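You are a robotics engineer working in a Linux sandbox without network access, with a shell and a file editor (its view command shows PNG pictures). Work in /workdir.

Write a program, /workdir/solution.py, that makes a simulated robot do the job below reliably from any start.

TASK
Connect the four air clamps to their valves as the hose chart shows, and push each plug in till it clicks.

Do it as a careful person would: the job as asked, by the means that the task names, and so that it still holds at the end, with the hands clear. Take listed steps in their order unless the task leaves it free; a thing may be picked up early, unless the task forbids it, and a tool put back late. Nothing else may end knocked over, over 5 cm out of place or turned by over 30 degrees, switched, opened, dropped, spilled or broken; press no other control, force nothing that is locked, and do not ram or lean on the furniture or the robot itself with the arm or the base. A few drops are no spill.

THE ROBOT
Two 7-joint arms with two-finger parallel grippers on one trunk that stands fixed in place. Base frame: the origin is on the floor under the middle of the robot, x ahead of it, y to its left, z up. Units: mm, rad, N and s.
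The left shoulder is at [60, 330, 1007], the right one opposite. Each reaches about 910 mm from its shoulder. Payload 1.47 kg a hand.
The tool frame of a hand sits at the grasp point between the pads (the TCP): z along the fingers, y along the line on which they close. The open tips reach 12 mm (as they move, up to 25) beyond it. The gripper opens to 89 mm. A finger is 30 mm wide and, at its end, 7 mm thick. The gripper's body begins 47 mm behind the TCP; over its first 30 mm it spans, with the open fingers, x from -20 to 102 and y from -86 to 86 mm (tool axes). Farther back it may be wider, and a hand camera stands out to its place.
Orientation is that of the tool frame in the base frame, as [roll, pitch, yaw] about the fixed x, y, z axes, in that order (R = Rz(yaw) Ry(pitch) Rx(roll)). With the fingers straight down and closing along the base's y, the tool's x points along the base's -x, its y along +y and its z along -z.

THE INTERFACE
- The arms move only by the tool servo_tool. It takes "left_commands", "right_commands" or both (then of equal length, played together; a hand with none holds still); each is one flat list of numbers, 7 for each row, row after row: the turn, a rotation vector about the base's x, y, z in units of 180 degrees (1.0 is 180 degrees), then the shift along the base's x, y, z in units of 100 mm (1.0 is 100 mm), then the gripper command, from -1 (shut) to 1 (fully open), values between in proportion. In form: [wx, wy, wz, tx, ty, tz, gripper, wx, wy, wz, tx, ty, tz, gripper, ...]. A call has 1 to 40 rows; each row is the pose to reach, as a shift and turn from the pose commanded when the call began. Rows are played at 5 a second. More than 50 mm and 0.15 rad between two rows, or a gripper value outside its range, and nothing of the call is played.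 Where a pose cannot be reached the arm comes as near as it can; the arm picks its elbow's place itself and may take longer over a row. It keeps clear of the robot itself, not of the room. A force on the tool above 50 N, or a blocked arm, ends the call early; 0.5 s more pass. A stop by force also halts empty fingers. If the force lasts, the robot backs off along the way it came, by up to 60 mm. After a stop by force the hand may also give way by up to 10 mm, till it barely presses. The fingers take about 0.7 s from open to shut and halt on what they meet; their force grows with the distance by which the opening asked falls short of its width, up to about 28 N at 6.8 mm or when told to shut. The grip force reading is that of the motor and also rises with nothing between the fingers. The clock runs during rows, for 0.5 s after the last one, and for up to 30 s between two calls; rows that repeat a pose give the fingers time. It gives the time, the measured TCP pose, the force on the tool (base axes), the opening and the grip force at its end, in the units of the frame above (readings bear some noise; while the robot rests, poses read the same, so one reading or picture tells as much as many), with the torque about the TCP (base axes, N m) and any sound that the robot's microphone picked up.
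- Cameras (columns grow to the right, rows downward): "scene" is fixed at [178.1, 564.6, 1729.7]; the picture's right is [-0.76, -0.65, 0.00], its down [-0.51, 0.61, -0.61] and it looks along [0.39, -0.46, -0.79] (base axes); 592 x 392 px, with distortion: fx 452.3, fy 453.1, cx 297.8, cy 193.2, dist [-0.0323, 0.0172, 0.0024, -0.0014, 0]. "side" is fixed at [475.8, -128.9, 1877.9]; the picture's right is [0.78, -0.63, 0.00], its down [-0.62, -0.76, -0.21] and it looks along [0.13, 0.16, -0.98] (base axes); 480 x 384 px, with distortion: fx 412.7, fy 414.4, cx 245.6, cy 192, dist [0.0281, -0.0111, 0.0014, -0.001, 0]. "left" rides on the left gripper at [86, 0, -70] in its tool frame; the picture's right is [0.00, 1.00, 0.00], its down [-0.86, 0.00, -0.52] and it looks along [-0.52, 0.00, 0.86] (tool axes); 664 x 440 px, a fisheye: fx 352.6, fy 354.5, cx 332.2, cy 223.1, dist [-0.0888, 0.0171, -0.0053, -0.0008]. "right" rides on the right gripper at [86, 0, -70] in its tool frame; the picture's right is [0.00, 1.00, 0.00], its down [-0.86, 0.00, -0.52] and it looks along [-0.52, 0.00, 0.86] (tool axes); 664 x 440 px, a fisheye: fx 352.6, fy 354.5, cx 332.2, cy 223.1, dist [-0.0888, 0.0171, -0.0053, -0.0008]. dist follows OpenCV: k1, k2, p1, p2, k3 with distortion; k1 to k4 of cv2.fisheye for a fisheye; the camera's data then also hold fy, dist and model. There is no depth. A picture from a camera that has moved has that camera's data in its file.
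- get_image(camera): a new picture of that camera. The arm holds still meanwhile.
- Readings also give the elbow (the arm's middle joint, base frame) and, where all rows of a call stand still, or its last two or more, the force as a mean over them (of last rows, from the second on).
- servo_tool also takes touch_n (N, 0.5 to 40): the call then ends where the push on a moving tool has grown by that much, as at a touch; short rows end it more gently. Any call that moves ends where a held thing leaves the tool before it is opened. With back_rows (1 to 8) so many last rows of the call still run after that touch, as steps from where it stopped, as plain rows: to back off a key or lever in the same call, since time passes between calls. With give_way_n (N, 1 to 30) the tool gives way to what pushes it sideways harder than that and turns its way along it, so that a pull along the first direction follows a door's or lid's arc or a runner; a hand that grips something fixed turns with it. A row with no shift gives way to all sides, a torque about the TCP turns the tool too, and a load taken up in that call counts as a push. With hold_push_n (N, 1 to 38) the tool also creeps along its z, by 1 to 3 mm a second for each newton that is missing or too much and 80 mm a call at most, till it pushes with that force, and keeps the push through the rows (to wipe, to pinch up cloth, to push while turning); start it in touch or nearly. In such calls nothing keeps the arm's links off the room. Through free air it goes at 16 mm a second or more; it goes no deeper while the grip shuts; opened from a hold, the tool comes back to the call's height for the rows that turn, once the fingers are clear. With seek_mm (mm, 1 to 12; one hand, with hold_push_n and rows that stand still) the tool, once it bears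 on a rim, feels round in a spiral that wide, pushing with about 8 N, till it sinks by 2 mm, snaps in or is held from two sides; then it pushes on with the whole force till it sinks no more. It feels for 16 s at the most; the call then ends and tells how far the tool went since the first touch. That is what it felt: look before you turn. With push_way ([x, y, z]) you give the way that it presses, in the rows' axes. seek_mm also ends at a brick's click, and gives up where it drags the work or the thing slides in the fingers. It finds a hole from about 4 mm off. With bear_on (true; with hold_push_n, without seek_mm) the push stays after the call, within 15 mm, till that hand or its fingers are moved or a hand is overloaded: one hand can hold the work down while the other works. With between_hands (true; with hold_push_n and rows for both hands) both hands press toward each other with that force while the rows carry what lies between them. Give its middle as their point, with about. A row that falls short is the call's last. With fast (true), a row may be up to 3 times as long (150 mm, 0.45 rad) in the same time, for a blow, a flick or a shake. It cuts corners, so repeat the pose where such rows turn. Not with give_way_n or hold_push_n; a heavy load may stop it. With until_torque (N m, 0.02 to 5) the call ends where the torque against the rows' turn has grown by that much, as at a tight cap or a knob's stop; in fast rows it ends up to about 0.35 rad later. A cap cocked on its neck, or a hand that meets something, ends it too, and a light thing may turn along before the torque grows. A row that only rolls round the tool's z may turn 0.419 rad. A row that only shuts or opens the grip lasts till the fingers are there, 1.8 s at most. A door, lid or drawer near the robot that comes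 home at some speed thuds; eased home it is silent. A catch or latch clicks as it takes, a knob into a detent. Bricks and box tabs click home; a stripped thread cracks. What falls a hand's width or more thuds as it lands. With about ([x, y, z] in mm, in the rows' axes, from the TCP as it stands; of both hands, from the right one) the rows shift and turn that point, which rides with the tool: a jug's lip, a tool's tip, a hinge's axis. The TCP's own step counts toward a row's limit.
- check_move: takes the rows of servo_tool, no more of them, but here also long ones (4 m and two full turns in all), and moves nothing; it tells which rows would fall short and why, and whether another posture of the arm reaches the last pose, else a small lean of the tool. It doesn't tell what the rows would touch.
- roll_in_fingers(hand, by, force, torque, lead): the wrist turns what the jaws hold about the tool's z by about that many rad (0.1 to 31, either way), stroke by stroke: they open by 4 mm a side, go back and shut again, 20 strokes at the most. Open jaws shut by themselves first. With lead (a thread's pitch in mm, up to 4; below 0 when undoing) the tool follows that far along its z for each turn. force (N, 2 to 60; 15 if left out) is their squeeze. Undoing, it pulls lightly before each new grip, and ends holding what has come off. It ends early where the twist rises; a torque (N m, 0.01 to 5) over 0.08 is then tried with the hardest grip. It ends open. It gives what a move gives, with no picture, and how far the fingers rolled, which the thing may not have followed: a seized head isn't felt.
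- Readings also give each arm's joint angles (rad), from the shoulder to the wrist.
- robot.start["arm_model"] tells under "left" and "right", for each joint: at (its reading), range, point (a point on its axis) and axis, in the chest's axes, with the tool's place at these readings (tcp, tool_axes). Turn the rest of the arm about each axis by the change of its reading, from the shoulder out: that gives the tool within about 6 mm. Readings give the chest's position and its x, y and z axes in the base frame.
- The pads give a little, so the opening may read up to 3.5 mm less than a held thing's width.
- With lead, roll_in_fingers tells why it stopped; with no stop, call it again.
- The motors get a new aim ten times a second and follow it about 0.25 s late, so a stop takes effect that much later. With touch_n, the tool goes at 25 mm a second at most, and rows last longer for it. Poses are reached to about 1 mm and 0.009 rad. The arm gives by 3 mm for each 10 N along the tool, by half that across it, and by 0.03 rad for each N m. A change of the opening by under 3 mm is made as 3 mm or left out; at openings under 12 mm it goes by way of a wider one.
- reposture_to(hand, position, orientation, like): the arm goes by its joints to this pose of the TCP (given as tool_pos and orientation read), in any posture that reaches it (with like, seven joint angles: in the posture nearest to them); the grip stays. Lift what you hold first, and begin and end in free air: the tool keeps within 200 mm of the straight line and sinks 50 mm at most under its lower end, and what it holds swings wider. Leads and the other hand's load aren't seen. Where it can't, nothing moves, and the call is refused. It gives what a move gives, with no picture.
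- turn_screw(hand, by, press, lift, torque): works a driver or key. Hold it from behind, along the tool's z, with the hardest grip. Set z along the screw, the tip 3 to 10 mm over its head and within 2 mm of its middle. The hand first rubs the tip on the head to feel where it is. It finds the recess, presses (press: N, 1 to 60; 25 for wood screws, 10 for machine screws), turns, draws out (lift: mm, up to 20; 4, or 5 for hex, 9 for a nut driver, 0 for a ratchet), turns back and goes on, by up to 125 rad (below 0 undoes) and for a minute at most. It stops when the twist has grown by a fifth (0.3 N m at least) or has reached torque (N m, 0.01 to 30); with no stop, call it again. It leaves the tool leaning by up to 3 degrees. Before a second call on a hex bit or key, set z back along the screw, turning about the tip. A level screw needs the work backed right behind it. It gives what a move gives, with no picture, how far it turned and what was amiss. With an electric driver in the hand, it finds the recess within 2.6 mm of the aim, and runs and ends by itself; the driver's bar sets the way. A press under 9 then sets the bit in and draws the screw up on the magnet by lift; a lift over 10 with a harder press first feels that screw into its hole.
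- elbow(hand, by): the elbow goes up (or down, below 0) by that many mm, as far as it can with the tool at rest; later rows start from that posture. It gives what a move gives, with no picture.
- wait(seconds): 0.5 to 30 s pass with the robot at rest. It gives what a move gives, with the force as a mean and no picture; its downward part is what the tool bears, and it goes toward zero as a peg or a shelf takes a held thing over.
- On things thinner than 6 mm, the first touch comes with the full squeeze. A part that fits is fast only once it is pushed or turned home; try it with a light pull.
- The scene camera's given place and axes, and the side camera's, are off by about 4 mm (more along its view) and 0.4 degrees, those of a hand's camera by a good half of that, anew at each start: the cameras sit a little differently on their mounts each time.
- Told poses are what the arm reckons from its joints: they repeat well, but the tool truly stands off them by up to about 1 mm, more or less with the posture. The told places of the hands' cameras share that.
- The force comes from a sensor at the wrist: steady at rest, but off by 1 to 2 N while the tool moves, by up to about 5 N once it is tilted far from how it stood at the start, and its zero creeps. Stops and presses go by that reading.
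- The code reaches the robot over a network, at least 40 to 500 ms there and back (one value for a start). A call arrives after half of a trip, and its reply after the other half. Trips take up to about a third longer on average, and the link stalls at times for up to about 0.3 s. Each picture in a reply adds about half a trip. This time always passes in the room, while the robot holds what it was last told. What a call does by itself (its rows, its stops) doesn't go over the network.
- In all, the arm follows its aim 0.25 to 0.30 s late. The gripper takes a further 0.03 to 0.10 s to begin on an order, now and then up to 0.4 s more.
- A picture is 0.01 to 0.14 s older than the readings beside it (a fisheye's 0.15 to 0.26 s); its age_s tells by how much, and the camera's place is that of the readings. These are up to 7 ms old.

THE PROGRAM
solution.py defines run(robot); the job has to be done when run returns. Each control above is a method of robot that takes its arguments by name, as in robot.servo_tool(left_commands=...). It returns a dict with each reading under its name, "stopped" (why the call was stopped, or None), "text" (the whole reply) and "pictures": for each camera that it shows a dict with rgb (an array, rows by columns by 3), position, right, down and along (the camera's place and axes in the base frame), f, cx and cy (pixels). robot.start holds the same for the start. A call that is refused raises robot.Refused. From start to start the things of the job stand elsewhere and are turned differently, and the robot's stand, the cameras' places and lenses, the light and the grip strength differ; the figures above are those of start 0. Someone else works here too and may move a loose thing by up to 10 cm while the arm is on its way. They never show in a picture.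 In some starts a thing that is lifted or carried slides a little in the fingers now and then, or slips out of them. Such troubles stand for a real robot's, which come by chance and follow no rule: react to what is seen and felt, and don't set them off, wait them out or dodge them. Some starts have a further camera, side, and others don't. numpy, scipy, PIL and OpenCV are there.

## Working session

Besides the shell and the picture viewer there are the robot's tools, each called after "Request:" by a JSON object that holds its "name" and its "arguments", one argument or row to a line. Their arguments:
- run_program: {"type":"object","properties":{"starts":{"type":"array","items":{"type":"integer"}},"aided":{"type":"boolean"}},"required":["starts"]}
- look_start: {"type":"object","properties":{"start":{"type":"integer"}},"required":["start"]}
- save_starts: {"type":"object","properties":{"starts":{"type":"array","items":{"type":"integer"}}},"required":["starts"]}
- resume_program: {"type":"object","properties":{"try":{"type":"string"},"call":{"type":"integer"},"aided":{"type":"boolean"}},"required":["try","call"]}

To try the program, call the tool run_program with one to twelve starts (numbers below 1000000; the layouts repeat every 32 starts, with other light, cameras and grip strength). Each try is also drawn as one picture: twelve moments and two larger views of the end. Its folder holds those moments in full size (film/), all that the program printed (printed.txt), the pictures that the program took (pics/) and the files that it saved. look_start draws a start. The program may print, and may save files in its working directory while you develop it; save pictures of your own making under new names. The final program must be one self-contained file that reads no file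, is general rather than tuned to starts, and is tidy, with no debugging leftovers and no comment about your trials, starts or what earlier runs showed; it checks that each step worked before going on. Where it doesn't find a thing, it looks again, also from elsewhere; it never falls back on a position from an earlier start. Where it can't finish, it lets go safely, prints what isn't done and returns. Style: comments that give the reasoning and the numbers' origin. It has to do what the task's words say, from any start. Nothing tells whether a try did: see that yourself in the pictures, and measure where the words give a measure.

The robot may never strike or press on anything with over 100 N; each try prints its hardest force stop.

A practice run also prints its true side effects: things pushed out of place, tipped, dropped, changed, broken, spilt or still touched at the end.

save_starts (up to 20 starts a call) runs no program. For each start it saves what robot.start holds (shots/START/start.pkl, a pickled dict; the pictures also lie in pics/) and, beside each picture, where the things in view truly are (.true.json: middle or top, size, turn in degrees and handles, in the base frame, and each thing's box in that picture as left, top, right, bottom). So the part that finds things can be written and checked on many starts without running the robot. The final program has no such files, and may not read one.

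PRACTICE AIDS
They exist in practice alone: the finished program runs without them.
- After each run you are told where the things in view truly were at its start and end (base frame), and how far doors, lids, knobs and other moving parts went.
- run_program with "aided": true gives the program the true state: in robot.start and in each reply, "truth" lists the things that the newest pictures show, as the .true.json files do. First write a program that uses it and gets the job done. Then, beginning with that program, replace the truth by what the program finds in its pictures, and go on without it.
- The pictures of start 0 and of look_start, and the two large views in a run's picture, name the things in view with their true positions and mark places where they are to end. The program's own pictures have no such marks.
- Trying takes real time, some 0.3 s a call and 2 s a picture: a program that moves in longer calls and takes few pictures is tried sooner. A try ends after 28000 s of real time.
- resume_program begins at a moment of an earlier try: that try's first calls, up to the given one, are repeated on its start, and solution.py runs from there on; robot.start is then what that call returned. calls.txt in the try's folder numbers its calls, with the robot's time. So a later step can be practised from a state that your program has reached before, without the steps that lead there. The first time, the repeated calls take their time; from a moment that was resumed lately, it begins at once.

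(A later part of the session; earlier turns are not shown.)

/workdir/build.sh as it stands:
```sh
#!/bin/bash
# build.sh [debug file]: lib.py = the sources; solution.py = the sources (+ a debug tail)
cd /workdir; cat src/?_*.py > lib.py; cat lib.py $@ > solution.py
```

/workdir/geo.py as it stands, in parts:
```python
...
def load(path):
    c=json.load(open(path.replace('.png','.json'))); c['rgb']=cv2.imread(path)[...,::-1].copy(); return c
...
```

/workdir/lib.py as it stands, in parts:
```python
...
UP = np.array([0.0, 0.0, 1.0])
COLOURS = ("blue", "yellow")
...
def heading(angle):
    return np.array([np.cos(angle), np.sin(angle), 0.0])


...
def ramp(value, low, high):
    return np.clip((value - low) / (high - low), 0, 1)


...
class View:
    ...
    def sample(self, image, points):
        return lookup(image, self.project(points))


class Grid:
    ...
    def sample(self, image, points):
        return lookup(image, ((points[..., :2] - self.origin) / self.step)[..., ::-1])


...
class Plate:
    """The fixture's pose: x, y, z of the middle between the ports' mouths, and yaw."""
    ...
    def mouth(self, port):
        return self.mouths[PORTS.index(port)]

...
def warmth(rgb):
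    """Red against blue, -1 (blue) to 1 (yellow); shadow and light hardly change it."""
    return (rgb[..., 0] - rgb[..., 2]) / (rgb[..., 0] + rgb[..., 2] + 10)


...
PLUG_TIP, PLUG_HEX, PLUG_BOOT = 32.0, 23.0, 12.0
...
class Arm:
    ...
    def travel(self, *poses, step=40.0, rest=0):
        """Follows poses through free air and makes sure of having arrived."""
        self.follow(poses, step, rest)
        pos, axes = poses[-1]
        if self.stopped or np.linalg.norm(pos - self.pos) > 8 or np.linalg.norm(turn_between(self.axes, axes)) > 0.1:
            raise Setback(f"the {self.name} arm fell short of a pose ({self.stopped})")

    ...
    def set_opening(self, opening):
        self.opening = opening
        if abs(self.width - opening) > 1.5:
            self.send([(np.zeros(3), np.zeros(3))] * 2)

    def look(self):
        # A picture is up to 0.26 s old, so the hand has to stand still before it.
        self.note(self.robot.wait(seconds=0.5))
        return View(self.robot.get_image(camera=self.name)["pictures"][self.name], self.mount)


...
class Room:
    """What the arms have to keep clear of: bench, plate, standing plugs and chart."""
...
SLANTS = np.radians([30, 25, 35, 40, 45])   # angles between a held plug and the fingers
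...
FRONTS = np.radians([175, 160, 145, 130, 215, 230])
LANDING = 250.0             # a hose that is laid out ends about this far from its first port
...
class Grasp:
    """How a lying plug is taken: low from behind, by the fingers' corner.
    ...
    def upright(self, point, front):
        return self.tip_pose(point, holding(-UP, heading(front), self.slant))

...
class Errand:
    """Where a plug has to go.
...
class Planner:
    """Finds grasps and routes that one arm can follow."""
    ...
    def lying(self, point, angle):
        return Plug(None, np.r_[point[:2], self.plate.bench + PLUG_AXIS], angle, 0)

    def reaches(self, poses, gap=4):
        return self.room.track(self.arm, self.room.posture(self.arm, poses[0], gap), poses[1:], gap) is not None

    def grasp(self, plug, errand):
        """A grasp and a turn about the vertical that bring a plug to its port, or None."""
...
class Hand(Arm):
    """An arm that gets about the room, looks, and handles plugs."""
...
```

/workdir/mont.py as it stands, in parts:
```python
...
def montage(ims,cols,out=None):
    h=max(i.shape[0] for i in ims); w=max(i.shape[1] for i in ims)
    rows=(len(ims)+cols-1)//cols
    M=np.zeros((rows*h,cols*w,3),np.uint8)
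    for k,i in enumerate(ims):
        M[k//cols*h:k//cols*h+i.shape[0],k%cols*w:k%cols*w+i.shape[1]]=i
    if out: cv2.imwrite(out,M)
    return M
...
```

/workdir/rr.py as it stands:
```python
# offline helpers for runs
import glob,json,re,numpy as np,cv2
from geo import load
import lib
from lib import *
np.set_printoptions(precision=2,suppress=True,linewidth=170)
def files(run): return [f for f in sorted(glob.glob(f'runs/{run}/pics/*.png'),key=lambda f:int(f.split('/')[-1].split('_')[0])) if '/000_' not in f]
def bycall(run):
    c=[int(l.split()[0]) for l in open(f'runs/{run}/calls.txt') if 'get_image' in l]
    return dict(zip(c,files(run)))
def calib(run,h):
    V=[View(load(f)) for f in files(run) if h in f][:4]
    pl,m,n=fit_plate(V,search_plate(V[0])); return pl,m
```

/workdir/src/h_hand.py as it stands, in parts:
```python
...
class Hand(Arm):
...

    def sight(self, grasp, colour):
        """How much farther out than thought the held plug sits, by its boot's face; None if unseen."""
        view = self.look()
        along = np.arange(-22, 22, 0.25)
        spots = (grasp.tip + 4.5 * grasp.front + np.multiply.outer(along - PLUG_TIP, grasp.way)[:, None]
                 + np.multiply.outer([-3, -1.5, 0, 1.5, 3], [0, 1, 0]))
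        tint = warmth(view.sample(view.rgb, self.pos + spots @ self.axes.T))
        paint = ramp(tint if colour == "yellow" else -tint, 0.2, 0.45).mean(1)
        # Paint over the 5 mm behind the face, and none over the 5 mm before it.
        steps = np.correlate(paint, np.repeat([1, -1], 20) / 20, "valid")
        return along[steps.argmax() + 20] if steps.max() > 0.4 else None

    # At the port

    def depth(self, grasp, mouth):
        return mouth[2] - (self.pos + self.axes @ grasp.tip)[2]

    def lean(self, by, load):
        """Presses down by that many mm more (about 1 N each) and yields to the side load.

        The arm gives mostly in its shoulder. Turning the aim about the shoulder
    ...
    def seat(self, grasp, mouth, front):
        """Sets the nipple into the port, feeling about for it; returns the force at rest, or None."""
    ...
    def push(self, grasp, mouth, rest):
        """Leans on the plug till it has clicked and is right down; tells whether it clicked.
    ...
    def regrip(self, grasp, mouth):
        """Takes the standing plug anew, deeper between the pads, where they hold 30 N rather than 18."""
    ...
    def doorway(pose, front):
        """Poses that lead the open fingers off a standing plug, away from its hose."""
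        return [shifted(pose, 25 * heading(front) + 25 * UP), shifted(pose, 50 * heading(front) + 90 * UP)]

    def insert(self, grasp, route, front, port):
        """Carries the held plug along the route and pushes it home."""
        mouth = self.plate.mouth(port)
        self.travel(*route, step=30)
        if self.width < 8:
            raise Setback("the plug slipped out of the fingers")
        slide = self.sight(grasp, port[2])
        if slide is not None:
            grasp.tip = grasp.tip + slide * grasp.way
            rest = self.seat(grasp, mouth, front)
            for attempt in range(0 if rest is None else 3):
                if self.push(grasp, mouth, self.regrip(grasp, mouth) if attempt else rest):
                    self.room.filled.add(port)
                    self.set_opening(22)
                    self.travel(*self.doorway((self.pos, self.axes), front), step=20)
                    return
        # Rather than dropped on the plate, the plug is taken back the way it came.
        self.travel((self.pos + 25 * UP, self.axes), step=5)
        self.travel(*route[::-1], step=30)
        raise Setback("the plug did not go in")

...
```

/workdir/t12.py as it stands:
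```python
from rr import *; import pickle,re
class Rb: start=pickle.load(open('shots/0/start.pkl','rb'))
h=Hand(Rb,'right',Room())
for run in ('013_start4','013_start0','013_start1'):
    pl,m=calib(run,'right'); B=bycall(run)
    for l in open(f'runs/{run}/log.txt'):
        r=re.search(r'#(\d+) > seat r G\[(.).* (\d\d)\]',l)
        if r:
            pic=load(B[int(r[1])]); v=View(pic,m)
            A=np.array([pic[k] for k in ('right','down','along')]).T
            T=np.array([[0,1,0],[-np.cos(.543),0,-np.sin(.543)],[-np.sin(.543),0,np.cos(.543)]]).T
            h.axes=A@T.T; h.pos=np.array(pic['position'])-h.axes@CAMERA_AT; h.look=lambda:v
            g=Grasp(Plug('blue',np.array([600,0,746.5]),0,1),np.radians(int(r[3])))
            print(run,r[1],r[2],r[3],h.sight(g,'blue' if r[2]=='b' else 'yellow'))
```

View /workdir/v/a.png

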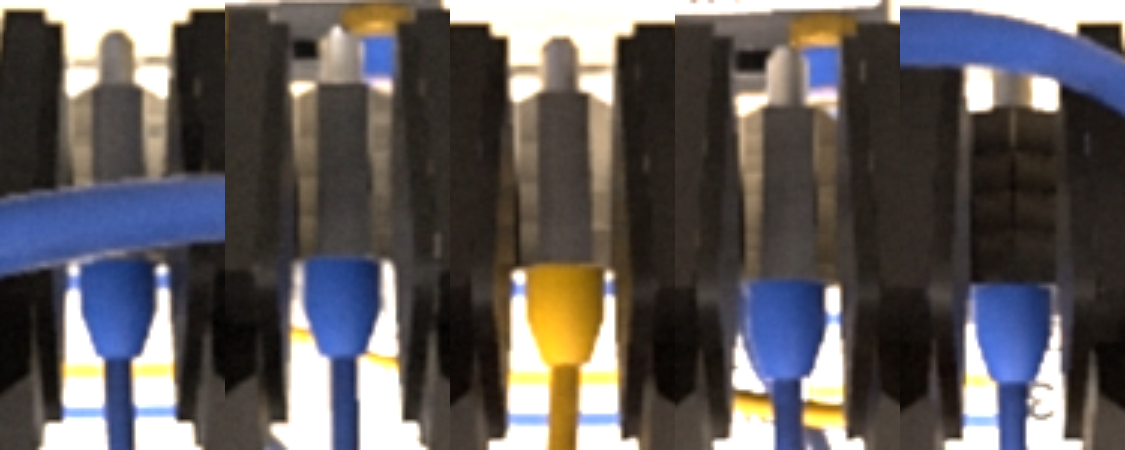

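```bash
cd /workdir; python3 - <<'E'
s=open('src/h_hand.py').read()
a=s.index('    def sight('); b=s.index('    # At the port')
s=s[:a]+'''    def sight(self, grasp, colour):
        """How much farther out than thought the held plug sits, by where the camera sees its boot."""
        view = self.look()
        along = np.arange(-26, 32, 0.25)
        spots = (grasp.tip + 4.5 * grasp.front + np.multiply.outer(along - PLUG_TIP, grasp.way)[:, None]
                 + np.multiply.outer([-11, 11, -2.7, 0, 2.7], [0, 1, 0]))
        tint = warmth(view.sample(view.rgb, self.pos + spots @ self.axes.T))
        paint = ramp(tint if colour == "yellow" else -tint, 0.2, 0.45)
        # Colour on the fingers as well is a hose that passes in front, and tells nothing.
        paint = (paint[:, 2:].mean(1) - 0.5) * (1 - paint[:, :2].max(1))
        # The boot is 9 mm of paint before 15 mm of steel; its face looks 0.7 mm farther out than it is.
        fits = np.correlate(paint, np.r_[np.full(36, 1 / 36), np.full(60, -1 / 60)], "valid")
        return along[fits.argmax() + 36] - 0.7 if fits.max() > 0.45 else 0.0

'''+s[b:]
a=s.index('        slide = self.sight('); b=s.index('        # Rather than dropped')
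s=s[:a]+'''        grasp.tip = grasp.tip + self.sight(grasp, port[2]) * grasp.way
        rest = self.seat(grasp, mouth, front)
        for attempt in range(0 if rest is None else 3):
            if self.push(grasp, mouth, self.regrip(grasp, mouth) if attempt else rest):
                self.room.filled.add(port)
                self.set_opening(22)
                self.travel(*self.doorway((self.pos, self.axes), front), step=20)
                return
'''+s[b:]
open('src/h_hand.py','w').write(s)
E
./build.sh debug_tail.py; python3 t12.py
```

```text
013_start4 42 y 30 0.8
013_start4 112 y 30 1.05
013_start4 173 b 30 0.8
013_start4 298 b 30 0.55
013_start0 41 y 40 -0.19999999999999996
013_start0 101 y 30 -5.45
013_start1 42 y 30 0.55
013_start1 100 y 30 2.05
013_start1 164 b 30 -0.19999999999999996
013_start1 273 b 30 -0.7
```

Request:
{"name": "run_program", "arguments": {
  "starts": [4,0,1,2]
}}

```text
start 4: the program ran to its end; ended at 1181 s after 641 calls; force stops 0; side effects: none; picture: runs/014_start4/film.png
truly, at the start (base frame, mm): blue hose middle [637.0, 323.0, 744.0]; blue hose plug middle [627.0, 216.0, 746.0], turned -116.0 degrees; blue hose plug middle [590.0, 225.0, 746.0], turned 157.0 degrees; yellow hose middle [628.0, -360.0, 743.0]; yellow hose plug middle [620.0, -254.0, 746.0], turned 104.0 degrees; yellow hose plug middle [583.0, -263.0, 746.0], turned 104.0 degrees; blue hose middle [779.0, -241.0, 746.0]; blue hose plug middle [820.0, -144.0, 746.0], turned 98.0 degrees; blue hose plug middle [783.0, -135.0, 746.0], turned 74.0 degrees; yellow hose middle [663.0, 328.0, 743.0]; yellow hose plug middle [705.0, 227.0, 746.0], turned 26.0 degrees; yellow hose plug middle [667.0, 223.0, 746.0], turned 24.0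 degrees; blue hose middle [768.0, 326.0, 743.0]; blue hose plug middle [780.0, 220.0, 746.0], turned 86.0 degrees; blue hose plug middle [742.0, 222.0, 746.0], turned 86.0 degrees; yellow hose middle [741.0, -407.0, 743.0]
truly, at the end (base frame, mm): blue hose middle [703.0, 46.0, 817.0]; blue hose plug middle [625.0, 118.0, 807.0], turned -175.0 degrees; blue hose plug middle [712.0, -42.0, 806.0], turned 155.0 degrees; yellow hose middle [703.0, -86.0, 816.0]; yellow hose plug middle [625.0, -158.0, 806.0], turned -5.0 degrees; yellow hose plug middle [712.0, 2.0, 806.0], turned 49.0 degrees; blue hose middle [716.0, -73.0, 832.0]; blue hose plug middle [712.0, 38.0, 806.0], turned -72.0 degrees; blue hose plug middle [626.0, -122.0, 806.0], turned -35.0 degrees; yellow hose middle [716.0, 25.0, 832.0]; yellow hose plug middle [711.0, -78.0, 807.0], turned -105.0 degrees; yellow hose plug middle [625.0, 82.0, 807.0], turned -174.0 degrees; blue hose middle [753.0, 326.0, 743.0]; blue hose plug middle [780.0, 221.0, 746.0], turned 134.0 degrees; blue hose plug middle [742.0, 222.0, 746.0], turned -178.0 degrees; yellow hose middle [738.0, -407.0, 743.0]
trying again: there is no room to lay a hose out
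trying again: there is no room to lay a hose out
trying again: there is no room to lay a hose out
trying again: there is no room to lay a hose out
trying again: there is no room to lay a hose out
trying again: there is no room to lay a hose out
trying again: there is no room to lay a hose out
trying again: there is no room to lay a hose out
end t=1181 real=1116 calls=641

start 0: the program ran to its end; ended at 470 s after 304 calls; force stops 0; side effects: none; picture: runs/014_start0/film.png
truly, at the start (base frame, mm): blue hose middle [618.0, 442.0, 743.0]; blue hose plug middle [582.0, 342.0, 746.0], turned 105.0 degrees; blue hose plug middle [548.0, 360.0, 746.0], turned 52.0 degrees; yellow hose middle [549.0, -259.0, 743.0]; yellow hose plug middle [571.0, -154.0, 746.0], turned 88.0 degrees; yellow hose plug middle [533.0, -153.0, 746.0], turned 88.0 degrees; blue hose middle [664.0, -245.0, 743.0]; blue hose plug middle [660.0, -138.0, 746.0], turned 102.0 degrees; blue hose plug middle [623.0, -146.0, 746.0], turned 102.0 degrees; yellow hose middle [721.0, 461.0, 744.0]; yellow hose plug middle [724.0, 357.0, 746.0], turned -84.0 degrees; yellow hose plug middle [683.0, 364.0, 746.0], turned -109.0 degrees; blue hose middle [836.0, 311.0, 743.0]; blue hose plug middle [817.0, 205.0, 746.0], turned 3.0 degrees; blue hose plug middle [781.0, 219.0, 746.0], turned 41.0 degrees; yellow hose middle [833.0, -189.0, 743.0]
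truly, at the end (base frame, mm): blue hose middle [618.0, 442.0, 743.0]; blue hose plug middle [582.0, 342.0, 746.0], turned 105.0 degrees; blue hose plug middle [548.0, 360.0, 746.0], turned 52.0 degrees; yellow hose middle [709.0, 8.0, 827.0]; yellow hose plug middle [624.0, -58.0, 807.0], turned -34.0 degrees; yellow hose plug middle [711.0, 102.0, 806.0], turned 52.0 degrees; blue hose middle [666.0, -244.0, 743.0]; blue hose plug middle [661.0, -137.0, 746.0], turned 95.0 degrees; blue hose plug middle [623.0, -146.0, 746.0], turned 87.0 degrees; yellow hose middle [721.0, 461.0, 744.0]; yellow hose plug middle [724.0, 357.0, 746.0], turned -84.0 degrees; yellow hose plug middle [683.0, 364.0, 746.0], turned -109.0 degrees; blue hose middle [836.0, 311.0, 743.0]; blue hose plug middle [817.0, 205.0, 746.0], turned 3.0 degrees; blue hose plug middle [781.0, 219.0, 746.0], turned 41.0 degrees; yellow hose middle [833.0, -189.0, 743.0]
trying again: there is no room to lay a hose out
trying again: there is no room to lay a hose out
trying again: there is no room to lay a hose out
trying again: there is no room to lay a hose out
trying again: there is no room to lay a hose out
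trying again: there is no room to lay a hose out
trying again: there is no room to lay a hose out
trying again: there is no room to lay a hose out
end t=470 real=449 calls=304

start 1: the program ran to its end; ended at 541 s after 390 calls; force stops 0; side effects: none; picture: runs/014_start1/film.png
truly, at the start (base frame, mm): blue hose middle [573.0, 264.0, 743.0]; blue hose plug middle [569.0, 157.0, 746.0], turned 78.0 degrees; blue hose plug middle [532.0, 165.0, 746.0], turned 78.0 degrees; yellow hose middle [608.0, -430.0, 743.0]; yellow hose plug middle [610.0, -323.0, 746.0], turned 99.0 degrees; yellow hose plug middle [572.0, -329.0, 746.0], turned 99.0 degrees; blue hose middle [730.0, -320.0, 746.0]; blue hose plug middle [806.0, -245.0, 746.0], turned 47.0 degrees; blue hose plug middle [768.0, -242.0, 746.0], turned 160.0 degrees; yellow hose middle [696.0, 273.0, 743.0]; yellow hose plug middle [699.0, 166.0, 746.0], turned 81.0 degrees; yellow hose plug middle [661.0, 172.0, 746.0], turned 81.0 degrees; blue hose middle [761.0, 257.0, 743.0]; blue hose plug middle [770.0, 150.0, 746.0], turned 85.0 degrees; blue hose plug middle [732.0, 153.0, 746.0], turned 84.0 degrees; yellow hose middle [745.0, -435.0, 743.0]
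truly, at the end (base frame, mm): blue hose middle [573.0, 264.0, 743.0]; blue hose plug middle [569.0, 157.0, 746.0], turned 78.0 degrees; blue hose plug middle [532.0, 165.0, 746.0], turned 78.0 degrees; yellow hose middle [701.0, -136.0, 814.0]; yellow hose plug middle [625.0, -208.0, 806.0], turned -3.0 degrees; yellow hose plug middle [711.0, -48.0, 807.0], turned 48.0 degrees; blue hose middle [709.0, -127.0, 841.0]; blue hose plug middle [712.0, -12.0, 806.0], turned -36.0 degrees; blue hose plug middle [625.0, -172.0, 806.0], turned -2.0 degrees; yellow hose middle [696.0, 273.0, 743.0]; yellow hose plug middle [699.0, 166.0, 746.0], turned 53.0 degrees; yellow hose plug middle [661.0, 172.0, 746.0], turned 81.0 degrees; blue hose middle [714.0, 16.0, 837.0]; blue hose plug middle [712.0, -92.0, 806.0], turned -86.0 degrees; blue hose plug middle [624.0, 68.0, 807.0], turned -171.0 degrees; yellow hose middle [742.0, -435.0, 743.0]
trying again: there is no room to lay a hose out
trying again: there is no room to lay a hose out
trying again: there is no room to lay a hose out
trying again: there is no room to lay a hose out
trying again: there is no room to lay a hose out
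trying again: there is no room to lay a hose out
trying again: there is no room to lay a hose out
trying again: there is no room to lay a hose out
end t=541 real=557 calls=390

start 2: the program ran to its end; ended at 746 s after 544 calls; force stops 0; side effects: none; picture: runs/014_start2/film.png
truly, at the start (base frame, mm): blue hose middle [591.0, 296.0, 743.0]; blue hose plug middle [580.0, 192.0, 746.0], turned -107.0 degrees; blue hose plug middle [557.0, 194.0, 746.0], turned 36.0 degrees; yellow hose middle [593.0, -431.0, 743.0]; yellow hose plug middle [595.0, -324.0, 746.0], turned 88.0 degrees; yellow hose plug middle [560.0, -329.0, 746.0], turned 84.0 degrees; blue hose middle [641.0, -443.0, 744.0]; blue hose plug middle [692.0, -353.0, 746.0], turned 161.0 degrees; blue hose plug middle [661.0, -334.0, 746.0], turned 163.0 degrees; yellow hose middle [625.0, 258.0, 744.0]; yellow hose plug middle [672.0, 161.0, 746.0], turned 170.0 degrees; yellow hose plug middle [634.0, 153.0, 746.0], turned -170.0 degrees; blue hose middle [781.0, 166.0, 744.0]; blue hose plug middle [834.0, 77.0, 746.0], turned 88.0 degrees; blue hose plug middle [799.0, 61.0, 746.0], turned 141.0 degrees; yellow hose middle [740.0, -390.0, 743.0]
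truly, at the end (base frame, mm): blue hose middle [643.0, -2.0, 807.0]; blue hose plug middle [711.0, -93.0, 807.0], turned 34.0 degrees; blue hose plug middle [522.0, 113.0, 752.0], turned 41.0 degrees; yellow hose middle [702.0, -135.0, 811.0]; yellow hose plug middle [625.0, -208.0, 806.0], turned -6.0 degrees; yellow hose plug middle [712.0, -48.0, 806.0], turned 37.0 degrees; blue hose middle [704.0, -103.0, 826.0]; blue hose plug middle [711.0, -12.0, 806.0], turned -131.0 degrees; blue hose plug middle [625.0, -172.0, 806.0], turned -6.0 degrees; yellow hose middle [703.0, -65.0, 831.0]; yellow hose plug middle [713.0, -130.0, 809.0], turned 132.0 degrees; yellow hose plug middle [625.0, 31.0, 807.0], turned -171.0 degrees; blue hose middle [540.0, 101.0, 749.0]; blue hose plug middle [625.0, 68.0, 806.0], turned -165.0 degrees; blue hose plug middle [482.0, 138.0, 595.0], turned -78.0 degrees; yellow hose middle [740.0, -390.0, 743.0]
trying again: there is no room to lay a hose out
trying again: there is no room to lay a hose out
trying again: there is no room to lay a hose out
trying again: there is no room to lay a hose out
trying again: there is no room to lay a hose out
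trying again: there is no room to lay a hose out
trying again: there is no room to lay a hose out
trying again: there is no room to lay a hose out
end t=746 real=835 calls=544
```

```bash
cd /workdir; cat > lg.py <<'E'
import sys,re
# compact log: one line per step
run=sys.argv[1]; t0=float(sys.argv[2]) if len(sys.argv)>2 else 0; t1=float(sys.argv[3]) if len(sys.argv)>3 else 1e9
out=[];cur=None
for l in open(f'runs/{run}/log.txt'):
    m=re.match(r' *([\d.]+) #(\d+) (.*)',l)
    if not m: out.append(l.rstrip()); continue
    t,c,r=float(m[1]),m[2],m[3].strip()
    if not t0<=t<=t1: continue
    if r.startswith('> begin') or r.startswith('> finish'):
        out.append('%4.0f #%s %s %s'%(t,c,r[2:3].upper(),r.split()[2])); continue
    if not out: out.append('')
    if r.startswith('< bring'):
        p=r.split(); s=' %s %s%s'%(p[4],p[5][1:],'+' if p[-1]=='True' else '-')
        if not out[-1].endswith(s): out[-1]+=s
    elif r.startswith('< free_end') and r.endswith('None'): out[-1]+=' fe=None'
    elif r.startswith('< sight'): out[-1]+=' s'+r.split()[-1][:4]
    elif r.startswith('< seat') and 'None' in r: out[-1]+=' NOSEAT'
    elif r.startswith('> regrip'): out[-1]+=' rg'
    elif r.startswith('> tow'): out[-1]+=' TOW'
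    elif r.startswith('> unplug'): out[-1]+=' UNPLUG'
    elif r.startswith('PRINT'): out[-1]+=' !'+r[20:75]
    elif r.startswith(('servo','repos','wait')):
        for w in ('pop','thud','crack','force','blocked','left the'):
            if w in r: out[-1]+=' [%s#%s]'%(w,c)
last=None
for o in out:
    if o[10:]!=last: print(o)
    last=o[10:]
E
for s in 4 0 1 2; do echo == $s; python3 lg.py 014_start$s | awk '!/no room/ || !n++'; done
```

```text
== 4

  72 #43 B r [force#49] s1.30 rg y(623,-265,107|0.83) C4y@-91+
 156 #89 F r [force#97] s0.80 rg y(638,-360,-116|0.83) V2y+
 256 #143 B r b(781,-146,75|0.66) C4b@-91- b(781,-146,75|0.66) C4b@-96- b(781,-146,75|0.66) C4b@-86- TOW [force#147]
 290 #160 B r [force#166] s0.05 b(670,-274,62|0.82) C4b@-91+
 359 #198 F r [force#206] s-1.2 b(696,-380,-85|0.82) V2b+
 439 #240 B l [force#246] s-0.2 rg b(629,228,-103|0.83) C1b@106+
 529 #291 F l b(600,305,129|0.68) V3b- TOW [force#295]
 569 #308 F l [force#316] s-1.7 b(668,364,87|0.76) V3b+
 651 #352 B l [force#358] s0.30 rg y(652,227,-48|0.78) C1y@86+
 741 #404 F l [force#412] s-0.9 y(665,344,92|0.72) V3y+
 823 #445 B l [force#451] s0.30 rg y(804,147,-69|0.56) V1y@106+
 921 #500 F l y(731,243,91|0.65) C2y- TOW [force#504]
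 957 #517 F l [force#523] s-1.7 y(666,302,94|0.83) C2y+
1051 #570 B l !there is no room to lay a hose out
== 0

  59 #43 B r [force#49] s-0.7 rg y(571,-164,90|0.95) C4y@-106+
 132 #92 F r y(600,-248,-127|0.78) V2y- TOW [force#96]
 166 #109 F r y(598,-268,-126|0.79) V2y- TOW [force#113]
 201 #126 F r y(597,-269,-126|0.81) V2y- UNPLUG [pop#131] s-0.2
 252 #159 F r y(581,-262,-126|0.79) V2y- TOW [force#163]
 286 #176 F r [force#184] s0.05 rg y(578,-304,-106|0.68) V2y+
 370 #233 B r !there is no room to lay a hose out
== 1

  58 #45 B r [force#51] s0.55 rg y(611,-333,99|0.66) C4y@-86+
 123 #94 F r [force#102] s1.30 y(671,-412,-104|0.74) V2y+
 187 #137 B r [force#143] s-0.2 rg b(767,-251,85|0.68) C4b@-86+
 251 #185 F r [force#193] s-0.2 b(656,-435,-73|0.79) V2b+
 314 #227 B l b(734,164,-95|0.71) C1b@61- [force#233] s-0.2 rg b(734,164,-95|0.71) C1b@91+
 382 #278 F l [force#286] s-1.2 b(654,327,97|0.67) V3b+
 445 #319 B l !there is no room to lay a hose out
== 2

  55 #45 B r [force#51] s0.55 rg y(596,-336,96|0.75) C4y@-111+
 120 #94 F r [force#102] s-0.2 rg y(584,-407,-132|0.69) V2y+
 198 #149 B r [force#155] s0.30 rg b(656,-345,73|0.84) C4b@-91+
 262 #200 F r [force#208] s-0.4 b(651,-362,-106|0.86) V2b+
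 325 #242 B l [force#248] s0.05 rg y(631,164,-74|0.89) C1y@86+
 390 #291 F l [force#299] s-2.4 [blocked#323] rg y(663,317,95|0.50) V3y+
 482 #360 B l [force#366] s-0.9 b(830,87,-65|0.63) C1b@116+
 534 #398 F l b(592,303,-166|0.79) V3b- TOW [force#402]
 562 #415 F l b(634,301,118|0.72) V3b- TOW [force#419]
 593 #432 F l [force#440] s-0.4 b(626,319,90|0.77) V3b+
 651 #473 B l !there is no room to lay a hose out
```

```bash
cd /workdir; cat > t13.py <<'E'
from lib import *; import pickle,time,sys
class Rb: start=pickle.load(open('shots/0/start.pkl','rb'))
room=Room(); H={n:Hand(Rb,n,room) for n in ('left','right')}
order=[(H[h],(*o,c),(*i,c)) for h,o,i in (('right',("clamp",3),("valve",1)),('left',("clamp",0),("valve",2)),('left',("valve",0),("clamp",1)),('right',("valve",3),("clamp",2))) for c in COLOURS]
for cy in (-120,-20,82):
    pl=Plate([668.5,cy,794,0]); room.plate=pl; room.bench=pl.bench
    for k,(h,o,i) in enumerate(order):
        h.plate=pl; P=Planner(h,room)
        room.filled={p for _,a,b in order[:k//2*2] for p in (a,b)}|set(order[k^1][1:])|{o}
        out=''
        for a in range(45,126,10):
            ang=h.side*np.radians(a); spot=P.lying(pl.mouth(o)+LANDING*heading(ang),ang); e=Errand(pl,o,outward=ang+.1*h.side)
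            hang=P.reaches([Grasp(spot,SLANTS[0]).upright(e.hang(),e.outward+np.pi)])
            g=any(P.reaches([Grasp(spot,s).hover,Grasp(spot,s).pose],6) for s in SLANTS)
            r=P.grasp(spot,Errand(pl,i,o))
            out+=' %s%s%s'%('-H'[hang],'-G'[g],'%2.0f'%np.degrees(r[0].slant) if r else '--')
        d=lambda p:''.join('-Y'[any(P.reaches([Grasp(spot,s).upright(pl.mouth(p)-13.5*UP,-h.side*f)]) for s in SLANTS)] for f in FRONTS)
        print(cy,o[0][0],o[1]+1,o[2][0],out,d(o),d(i))
E
python3 t13.py; python3 -c "
import pickle,numpy as np; np.set_printoptions(precision=2,suppress=True)
m=pickle.load(open('shots/0/start.pkl','rb'))['arm_model']['right']; print(np.array(m['range']).T)"
```

```text
-120 c 4 b  HG30 HG30 HG35 HG35 HG35 HG35 HG35 HG35 HG30 YYYY-- YYYY--
-120 c 4 y  HG30 HG30 HG30 HG30 HG30 HG30 HG30 HG30 HG30 YY--YY Y---Y-
-120 c 1 b  -G-- HG-- HG-- HG-- HG-- HG-- HG-- HG-- HG-- YY--YY Y-----
-120 c 1 y  -G-- -G-- HG-- HG-- HG-- HG-- HG-- HG-- HG-- YYYY-- Y-----
-120 v 1 b  ---- ---- ---- -G-- -G-- HG-- HG-- HG-- HG-- Y---YY YY----
-120 v 1 y  ---- ---- ---- ---- ---- HG-- HG-- HG-- HG-- Y----- YYYY--
-120 v 4 b  -G-- -G-- -G-- -G-- HG-- HG-- HG-- HG-- HG-- Y----- YY----
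-120 v 4 y  -G-- -G-- -G-- -G-- HG-- HG30 HG30 HG30 HG-- Y---YY YY----
-20 c 4 b  -G30 HG30 HG35 HG35 HG35 HG35 HG35 HG35 HG30 YYYY-- YYY---
-20 c 4 y  -G30 HG30 HG30 HG30 HG30 HG30 HG30 HG30 HG30 YY--YY Y---Y-
-20 c 1 b  -G30 HG30 HG30 HG30 HG30 HG30 HG30 HG30 HG30 YY--YY Y-----
-20 c 1 y  -G30 HG30 HG35 HG35 HG35 HG35 HG35 HG35 HG30 YYYY-- YY----
-20 v 1 b  -G-- -G-- -G-- -G-- HG-- HG-- HG-- HG-- HG-- Y---YY YY----
-20 v 1 y  ---- -G-- -G-- -G-- HG-- HG-- HG-- HG-- HG-- Y----- YYYY--
-20 v 4 b  -G-- -G-- -G-- -G-- HG-- HG-- HG-- HG-- HG-- Y----- YY----
-20 v 4 y  -G-- -G-- -G-- -G-- HG-- HG-- HG-- HG-- HG-- Y---YY YY----
82 c 4 b  -G-- HG-- HG-- HG-- HG-- HG-- HG-- HG-- HG-- YYYY-- Y-----
82 c 4 y  -G30 HG30 HG30 HG30 HG30 HG30 HG30 HG30 HG30 YY--YY Y---Y-
82 c 1 b  HG30 HG30 HG30 HG30 HG30 HG30 HG30 HG30 HG30 YY--YY Y-----
82 c 1 y  HG30 HG30 HG35 HG35 HG35 HG35 HG35 HG35 HG30 YYYY-- YYYY--
82 v 1 b  -G-- -G-- -G-- -G-- HG-- HG-- HG-- HG-- HG-- Y---YY YY----
82 v 1 y  -G-- -G-- -G-- -G-- HG-- HG-- HG-- HG-- HG-- Y----- YYYY--
82 v 4 b  ---- ---- ---- -G-- -G-- HG-- HG-- HG-- HG-- Y----- YY----
82 v 4 y  ---- ---- -G-- -G-- HG-- HG-- HG-- HG-- HG-- Y---YY YY----
[[-3.05 -2.02 -3.05 -0.05 -3.05 -1.66 -3.05]
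 [ 3.05  2.06  3.05  3.16  3.05  3.11  3.05]]
```

```bash
cd /workdir; grep -h "free_end\|plugs (" runs/014_start2/log.txt | awk '$1>480 && $1<600' | cut -c1-200; awk '{n=substr($2,2)+0; if(n>=318&&n<=336)print}' runs/014_start2/log.txt | sed 's/ q \[[^]]*\]//' | grep servo | cut -c8-130; python3 - <<'E'
import cv2; from mont import montage
ims=[cv2.resize(cv2.imread(f'runs/014_start2/m_{k:04d}.jpg')[100:,150:],None,fx=.75,fy=.75,interpolation=cv2.INTER_AREA) for k in (360,398,415)]
montage(ims,3,'v/a.png')
E
```

```text
 482.1 #360 plugs (b(607,373,-169|0.90) b(596,289,-162|0.80) y(771,150,-90|0.74) y(809,150,-88|0.72) b(795,72,-66|0.64) b(830,87,-65|0.63))
 487.0 #364 plugs (b(795,71,-67|0.97) b(830,86,-67|0.85) b(815,126,112|0.27))
 533.5 #398 plugs (b(608,373,-169|0.94) b(592,303,-166|0.79) y(772,150,-90|0.62) y(809,150,-89|0.61) b(489,101,-98|0.31))
 533.5 #398 < free_end = b(592,303,-166|0.79)
 561.7 #415 plugs (b(634,301,118|0.72) y(771,150,-89|0.69) b(691,310,72|0.69) y(809,151,-89|0.64) b(489,100,-104|0.30))
 561.7 #415 < free_end = b(634,301,118|0.72)
 592.9 #432 plugs (b(626,319,90|0.77) b(686,317,55|0.65) y(809,150,-89|0.64) y(772,150,-90|0.63) b(489,103,-100|0.31))
 592.9 #432 < free_end = b(626,319,90|0.77)
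#318     servo 2 [ 698.2 -111.9  820.1] F [-0.3  1.6 22.5] w 12.8   
#319     servo 2 [ 698.4 -111.7  818.6] F [ 1.1 -0.1 23.3] w 12.8   
#320     servo 2 [ 698.2 -111.7  817.6] F [ 0.9  0.5 24.7] w 12.8   
#321     servo 2 [ 698.3 -111.7  816.9] F [ 0.9 -0.1 26. ] w 12.8   
#322     servo 2 [ 698.4 -112.1  816.6] F [-0.2  0.6 28.6] w 12.8   
#323     servo 2 [ 698.3 -112.1  816.6] F [0.7 0.6 1.2] w 12.8 stopped in row 2 (left hand): the arm was blocked; the comma
#324     servo 2 [ 698.5 -112.1  816.7] F [-2.6  2.5  6.2] w 12.8   
#325     servo 2 [ 698.3 -112.   816.6] F [-0.9  1.   8.7] w 12.8   
#326     servo 2 [ 698.3 -112.1  816.6] F [-2.3  2.5 12.6] w 12.8   
#327     servo 2 [ 698.3 -112.   816.5] F [-1.8  2.4 15.7] w 12.8   
#328     servo 2 [ 698.3 -111.9  816.5] F [-3.3  2.6 19.4] w 12.8   
#329     servo 2 [ 698.2 -111.9  816.4] F [-1.4  1.5 20.6] w 12.8   
#330     servo 2 [ 698.2 -111.9  816.3] F [-0.2  1.2 22.7] w 12.8   
#331     servo 8 [ 698.2 -112.   816.5] F [1.9 0.  7. ] w 12.8   
#332     servo 3 [ 698.2 -112.1  816.5] F [ 2.1 -0.2  2.9] w 12.8   
#333     servo 2 [ 696.6 -111.5  814.7] F [-0.3 -0.4  2.6] w 18.8   
#334     servo 4 [ 703.  -115.7  825.7] F [0. 1. 0.] w 18.8   
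#335     servo 2 [ 702.7 -116.3  826. ] F [-1.2 -0.3  0.5] w 13.3   
#336     servo 2 [ 702.6 -116.2  825.9] F [-1.6 -0.1  4.3] w 13.3   
```

View /workdir/v/a.png

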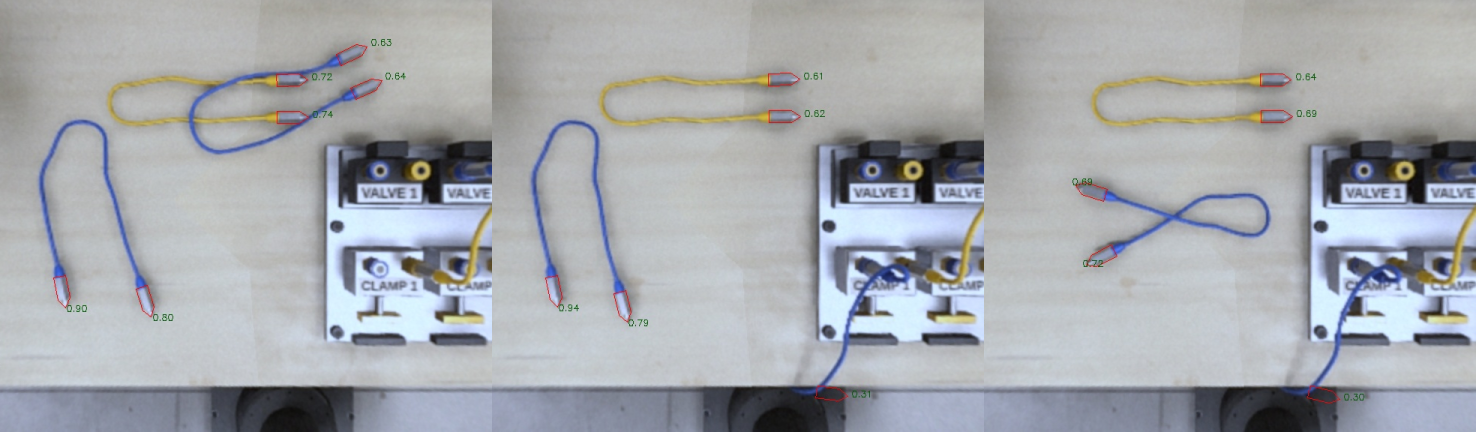

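```bash
cd /workdir; awk '{n=substr($2,2)+0; if(n>=307&&n<=317||n>=337&&n<=352)print}' runs/014_start2/log.txt | sed 's/ q \[[^]]*\]//' | grep "servo" | cut -c8-90; python3 - <<'E'
from rr import *; from mont import montage
B=bycall('014_start2'); ks=[k for k in B if 292<k<306]; print(ks)
montage([cv2.resize(np.uint8(np.clip(cv2.imread(B[k])[190:420,250:415]*1.4,0,255)),None,fx=1.6,fy=1.6) for k in ks],4,'v/a.png')
E
```

```text
#307     servo 1 [ 698.4 -112.5  826.2] F [-0.1  0.7  0.6] w 12.8   
#308     servo 1 [ 698.2 -112.   824.8] F [-0.9  1.5  1.5] w 12.8   
#309     servo 1 [ 698.1 -111.7  823.7] F [-1.4  2.   3.4] w 12.8   
#310     servo 2 [ 698.3 -112.   823.4] F [-2.6  2.9  5.5] w 12.8   
#311     servo 2 [ 698.1 -111.9  822.9] F [-1.1  2.   6.9] w 12.8   
#312     servo 2 [ 698.  -111.7  822.1] F [-1.   1.6  8.8] w 12.8   
#313     servo 2 [ 698.1 -112.   821.5] F [-0.6  2.  11.2] w 12.8   
#314     servo 2 [ 698.  -112.   821.3] F [ 0.6  1.3 12.8] w 12.8   
#315     servo 2 [ 698.1 -112.   821. ] F [-0.8  1.8 16.3] w 12.8   
#316     servo 2 [ 698.5 -111.9  820.4] F [-0.6  1.5 19.8] w 12.8   
#317     servo 2 [ 698.5 -111.9  820.1] F [-1.8  2.4 21.7] w 12.8   
#337     servo 2 [ 702.6 -116.4  826. ] F [-1.  -1.1  7.5] w 13.3   
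#338     servo 2 [ 702.4 -116.4  825.9] F [-2.3  0.6 11.3] w 13.3   
#339     servo 2 [ 702.4 -116.5  825.5] F [-1.3 -0.2 14. ] w 12.8   
#340     servo 2 [ 702.1 -116.5  825.1] F [-2.1  0.  16.7] w 12.8   
#341     servo 2 [ 702.  -116.7  824.8] F [-1.9  0.4 18.7] w 12.8   
#342     servo 2 [ 702.1 -116.8  824.3] F [-1.6 -0.2 20.7] w 12.8   
#343     servo 2 [ 702.  -116.8  824.1] F [-2.2  0.9 22.7] w 12.8   
#344     servo 2 [ 702.2 -116.6  822.7] F [ 0.6 -0.7 22.8] w 12.8   
#345     servo 2 [ 702.4 -116.8  822.2] F [ 0.4 -0.7 24. ] w 12.8   
#346     servo 2 [ 702.4 -116.8  821.2] F [ 0.5 -1.2 25.8] w 12.8  snap 
#347     servo 9 [ 702.5 -117.   821.3] F [ 3.2 -2.7  7.9] w 12.8   
#348     servo 3 [ 702.6 -117.   821.4] F [ 2.3 -1.9  3.3] w 12.8   
#349     servo 2 [ 702.7 -117.1  821.7] F [ 2.2 -1.5  0.8] w 12.8   
#350     servo 2 [ 701.1 -117.2  820.8] F [1.1 1.5 0.7] w 21.5   
#351     servo 6 [668.7 -79.2 910.4] F [ 0.   1.  -0.2] w 21.5   
#352     servo 2 [668.7 -78.7 951.9] F [-0.1  0.9  0. ] w 21.5   
[297, 304]
```

View /workdir/v/a.png

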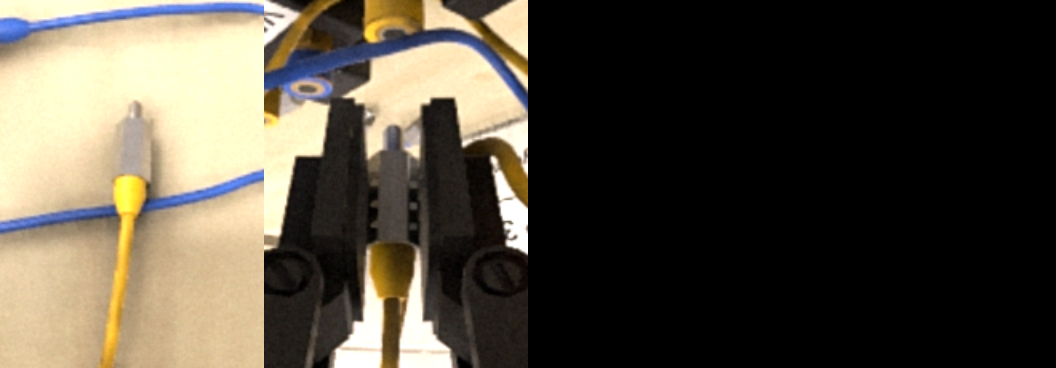

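```bash
cd /workdir; python3 - <<'E'
from rr import *; from mont import montage
ims=[]
for s,h in ((4,'left'),(2,'left'),(1,'left')):
    B=bycall(f'014_start{s}'); k=max(k for k in B)
    ks=sorted(B)[-5]; 
    im=cv2.imread(B[ks]); ims.append(cv2.resize(im[0:230,170:500],None,fx=1.55,fy=1.55,interpolation=cv2.INTER_CUBIC))
montage(ims,3,'v/a.png')
E
ls runs/014_start4/film | head -20
```

```text
00_0s.png
01_39s.png
02_89s.png
03_129s.png
04_189s.png
05_262s.png
06_412s.png
07_578s.png
08_715s.png
09_835s.png
10_1028s.png
11_1181s.png
```

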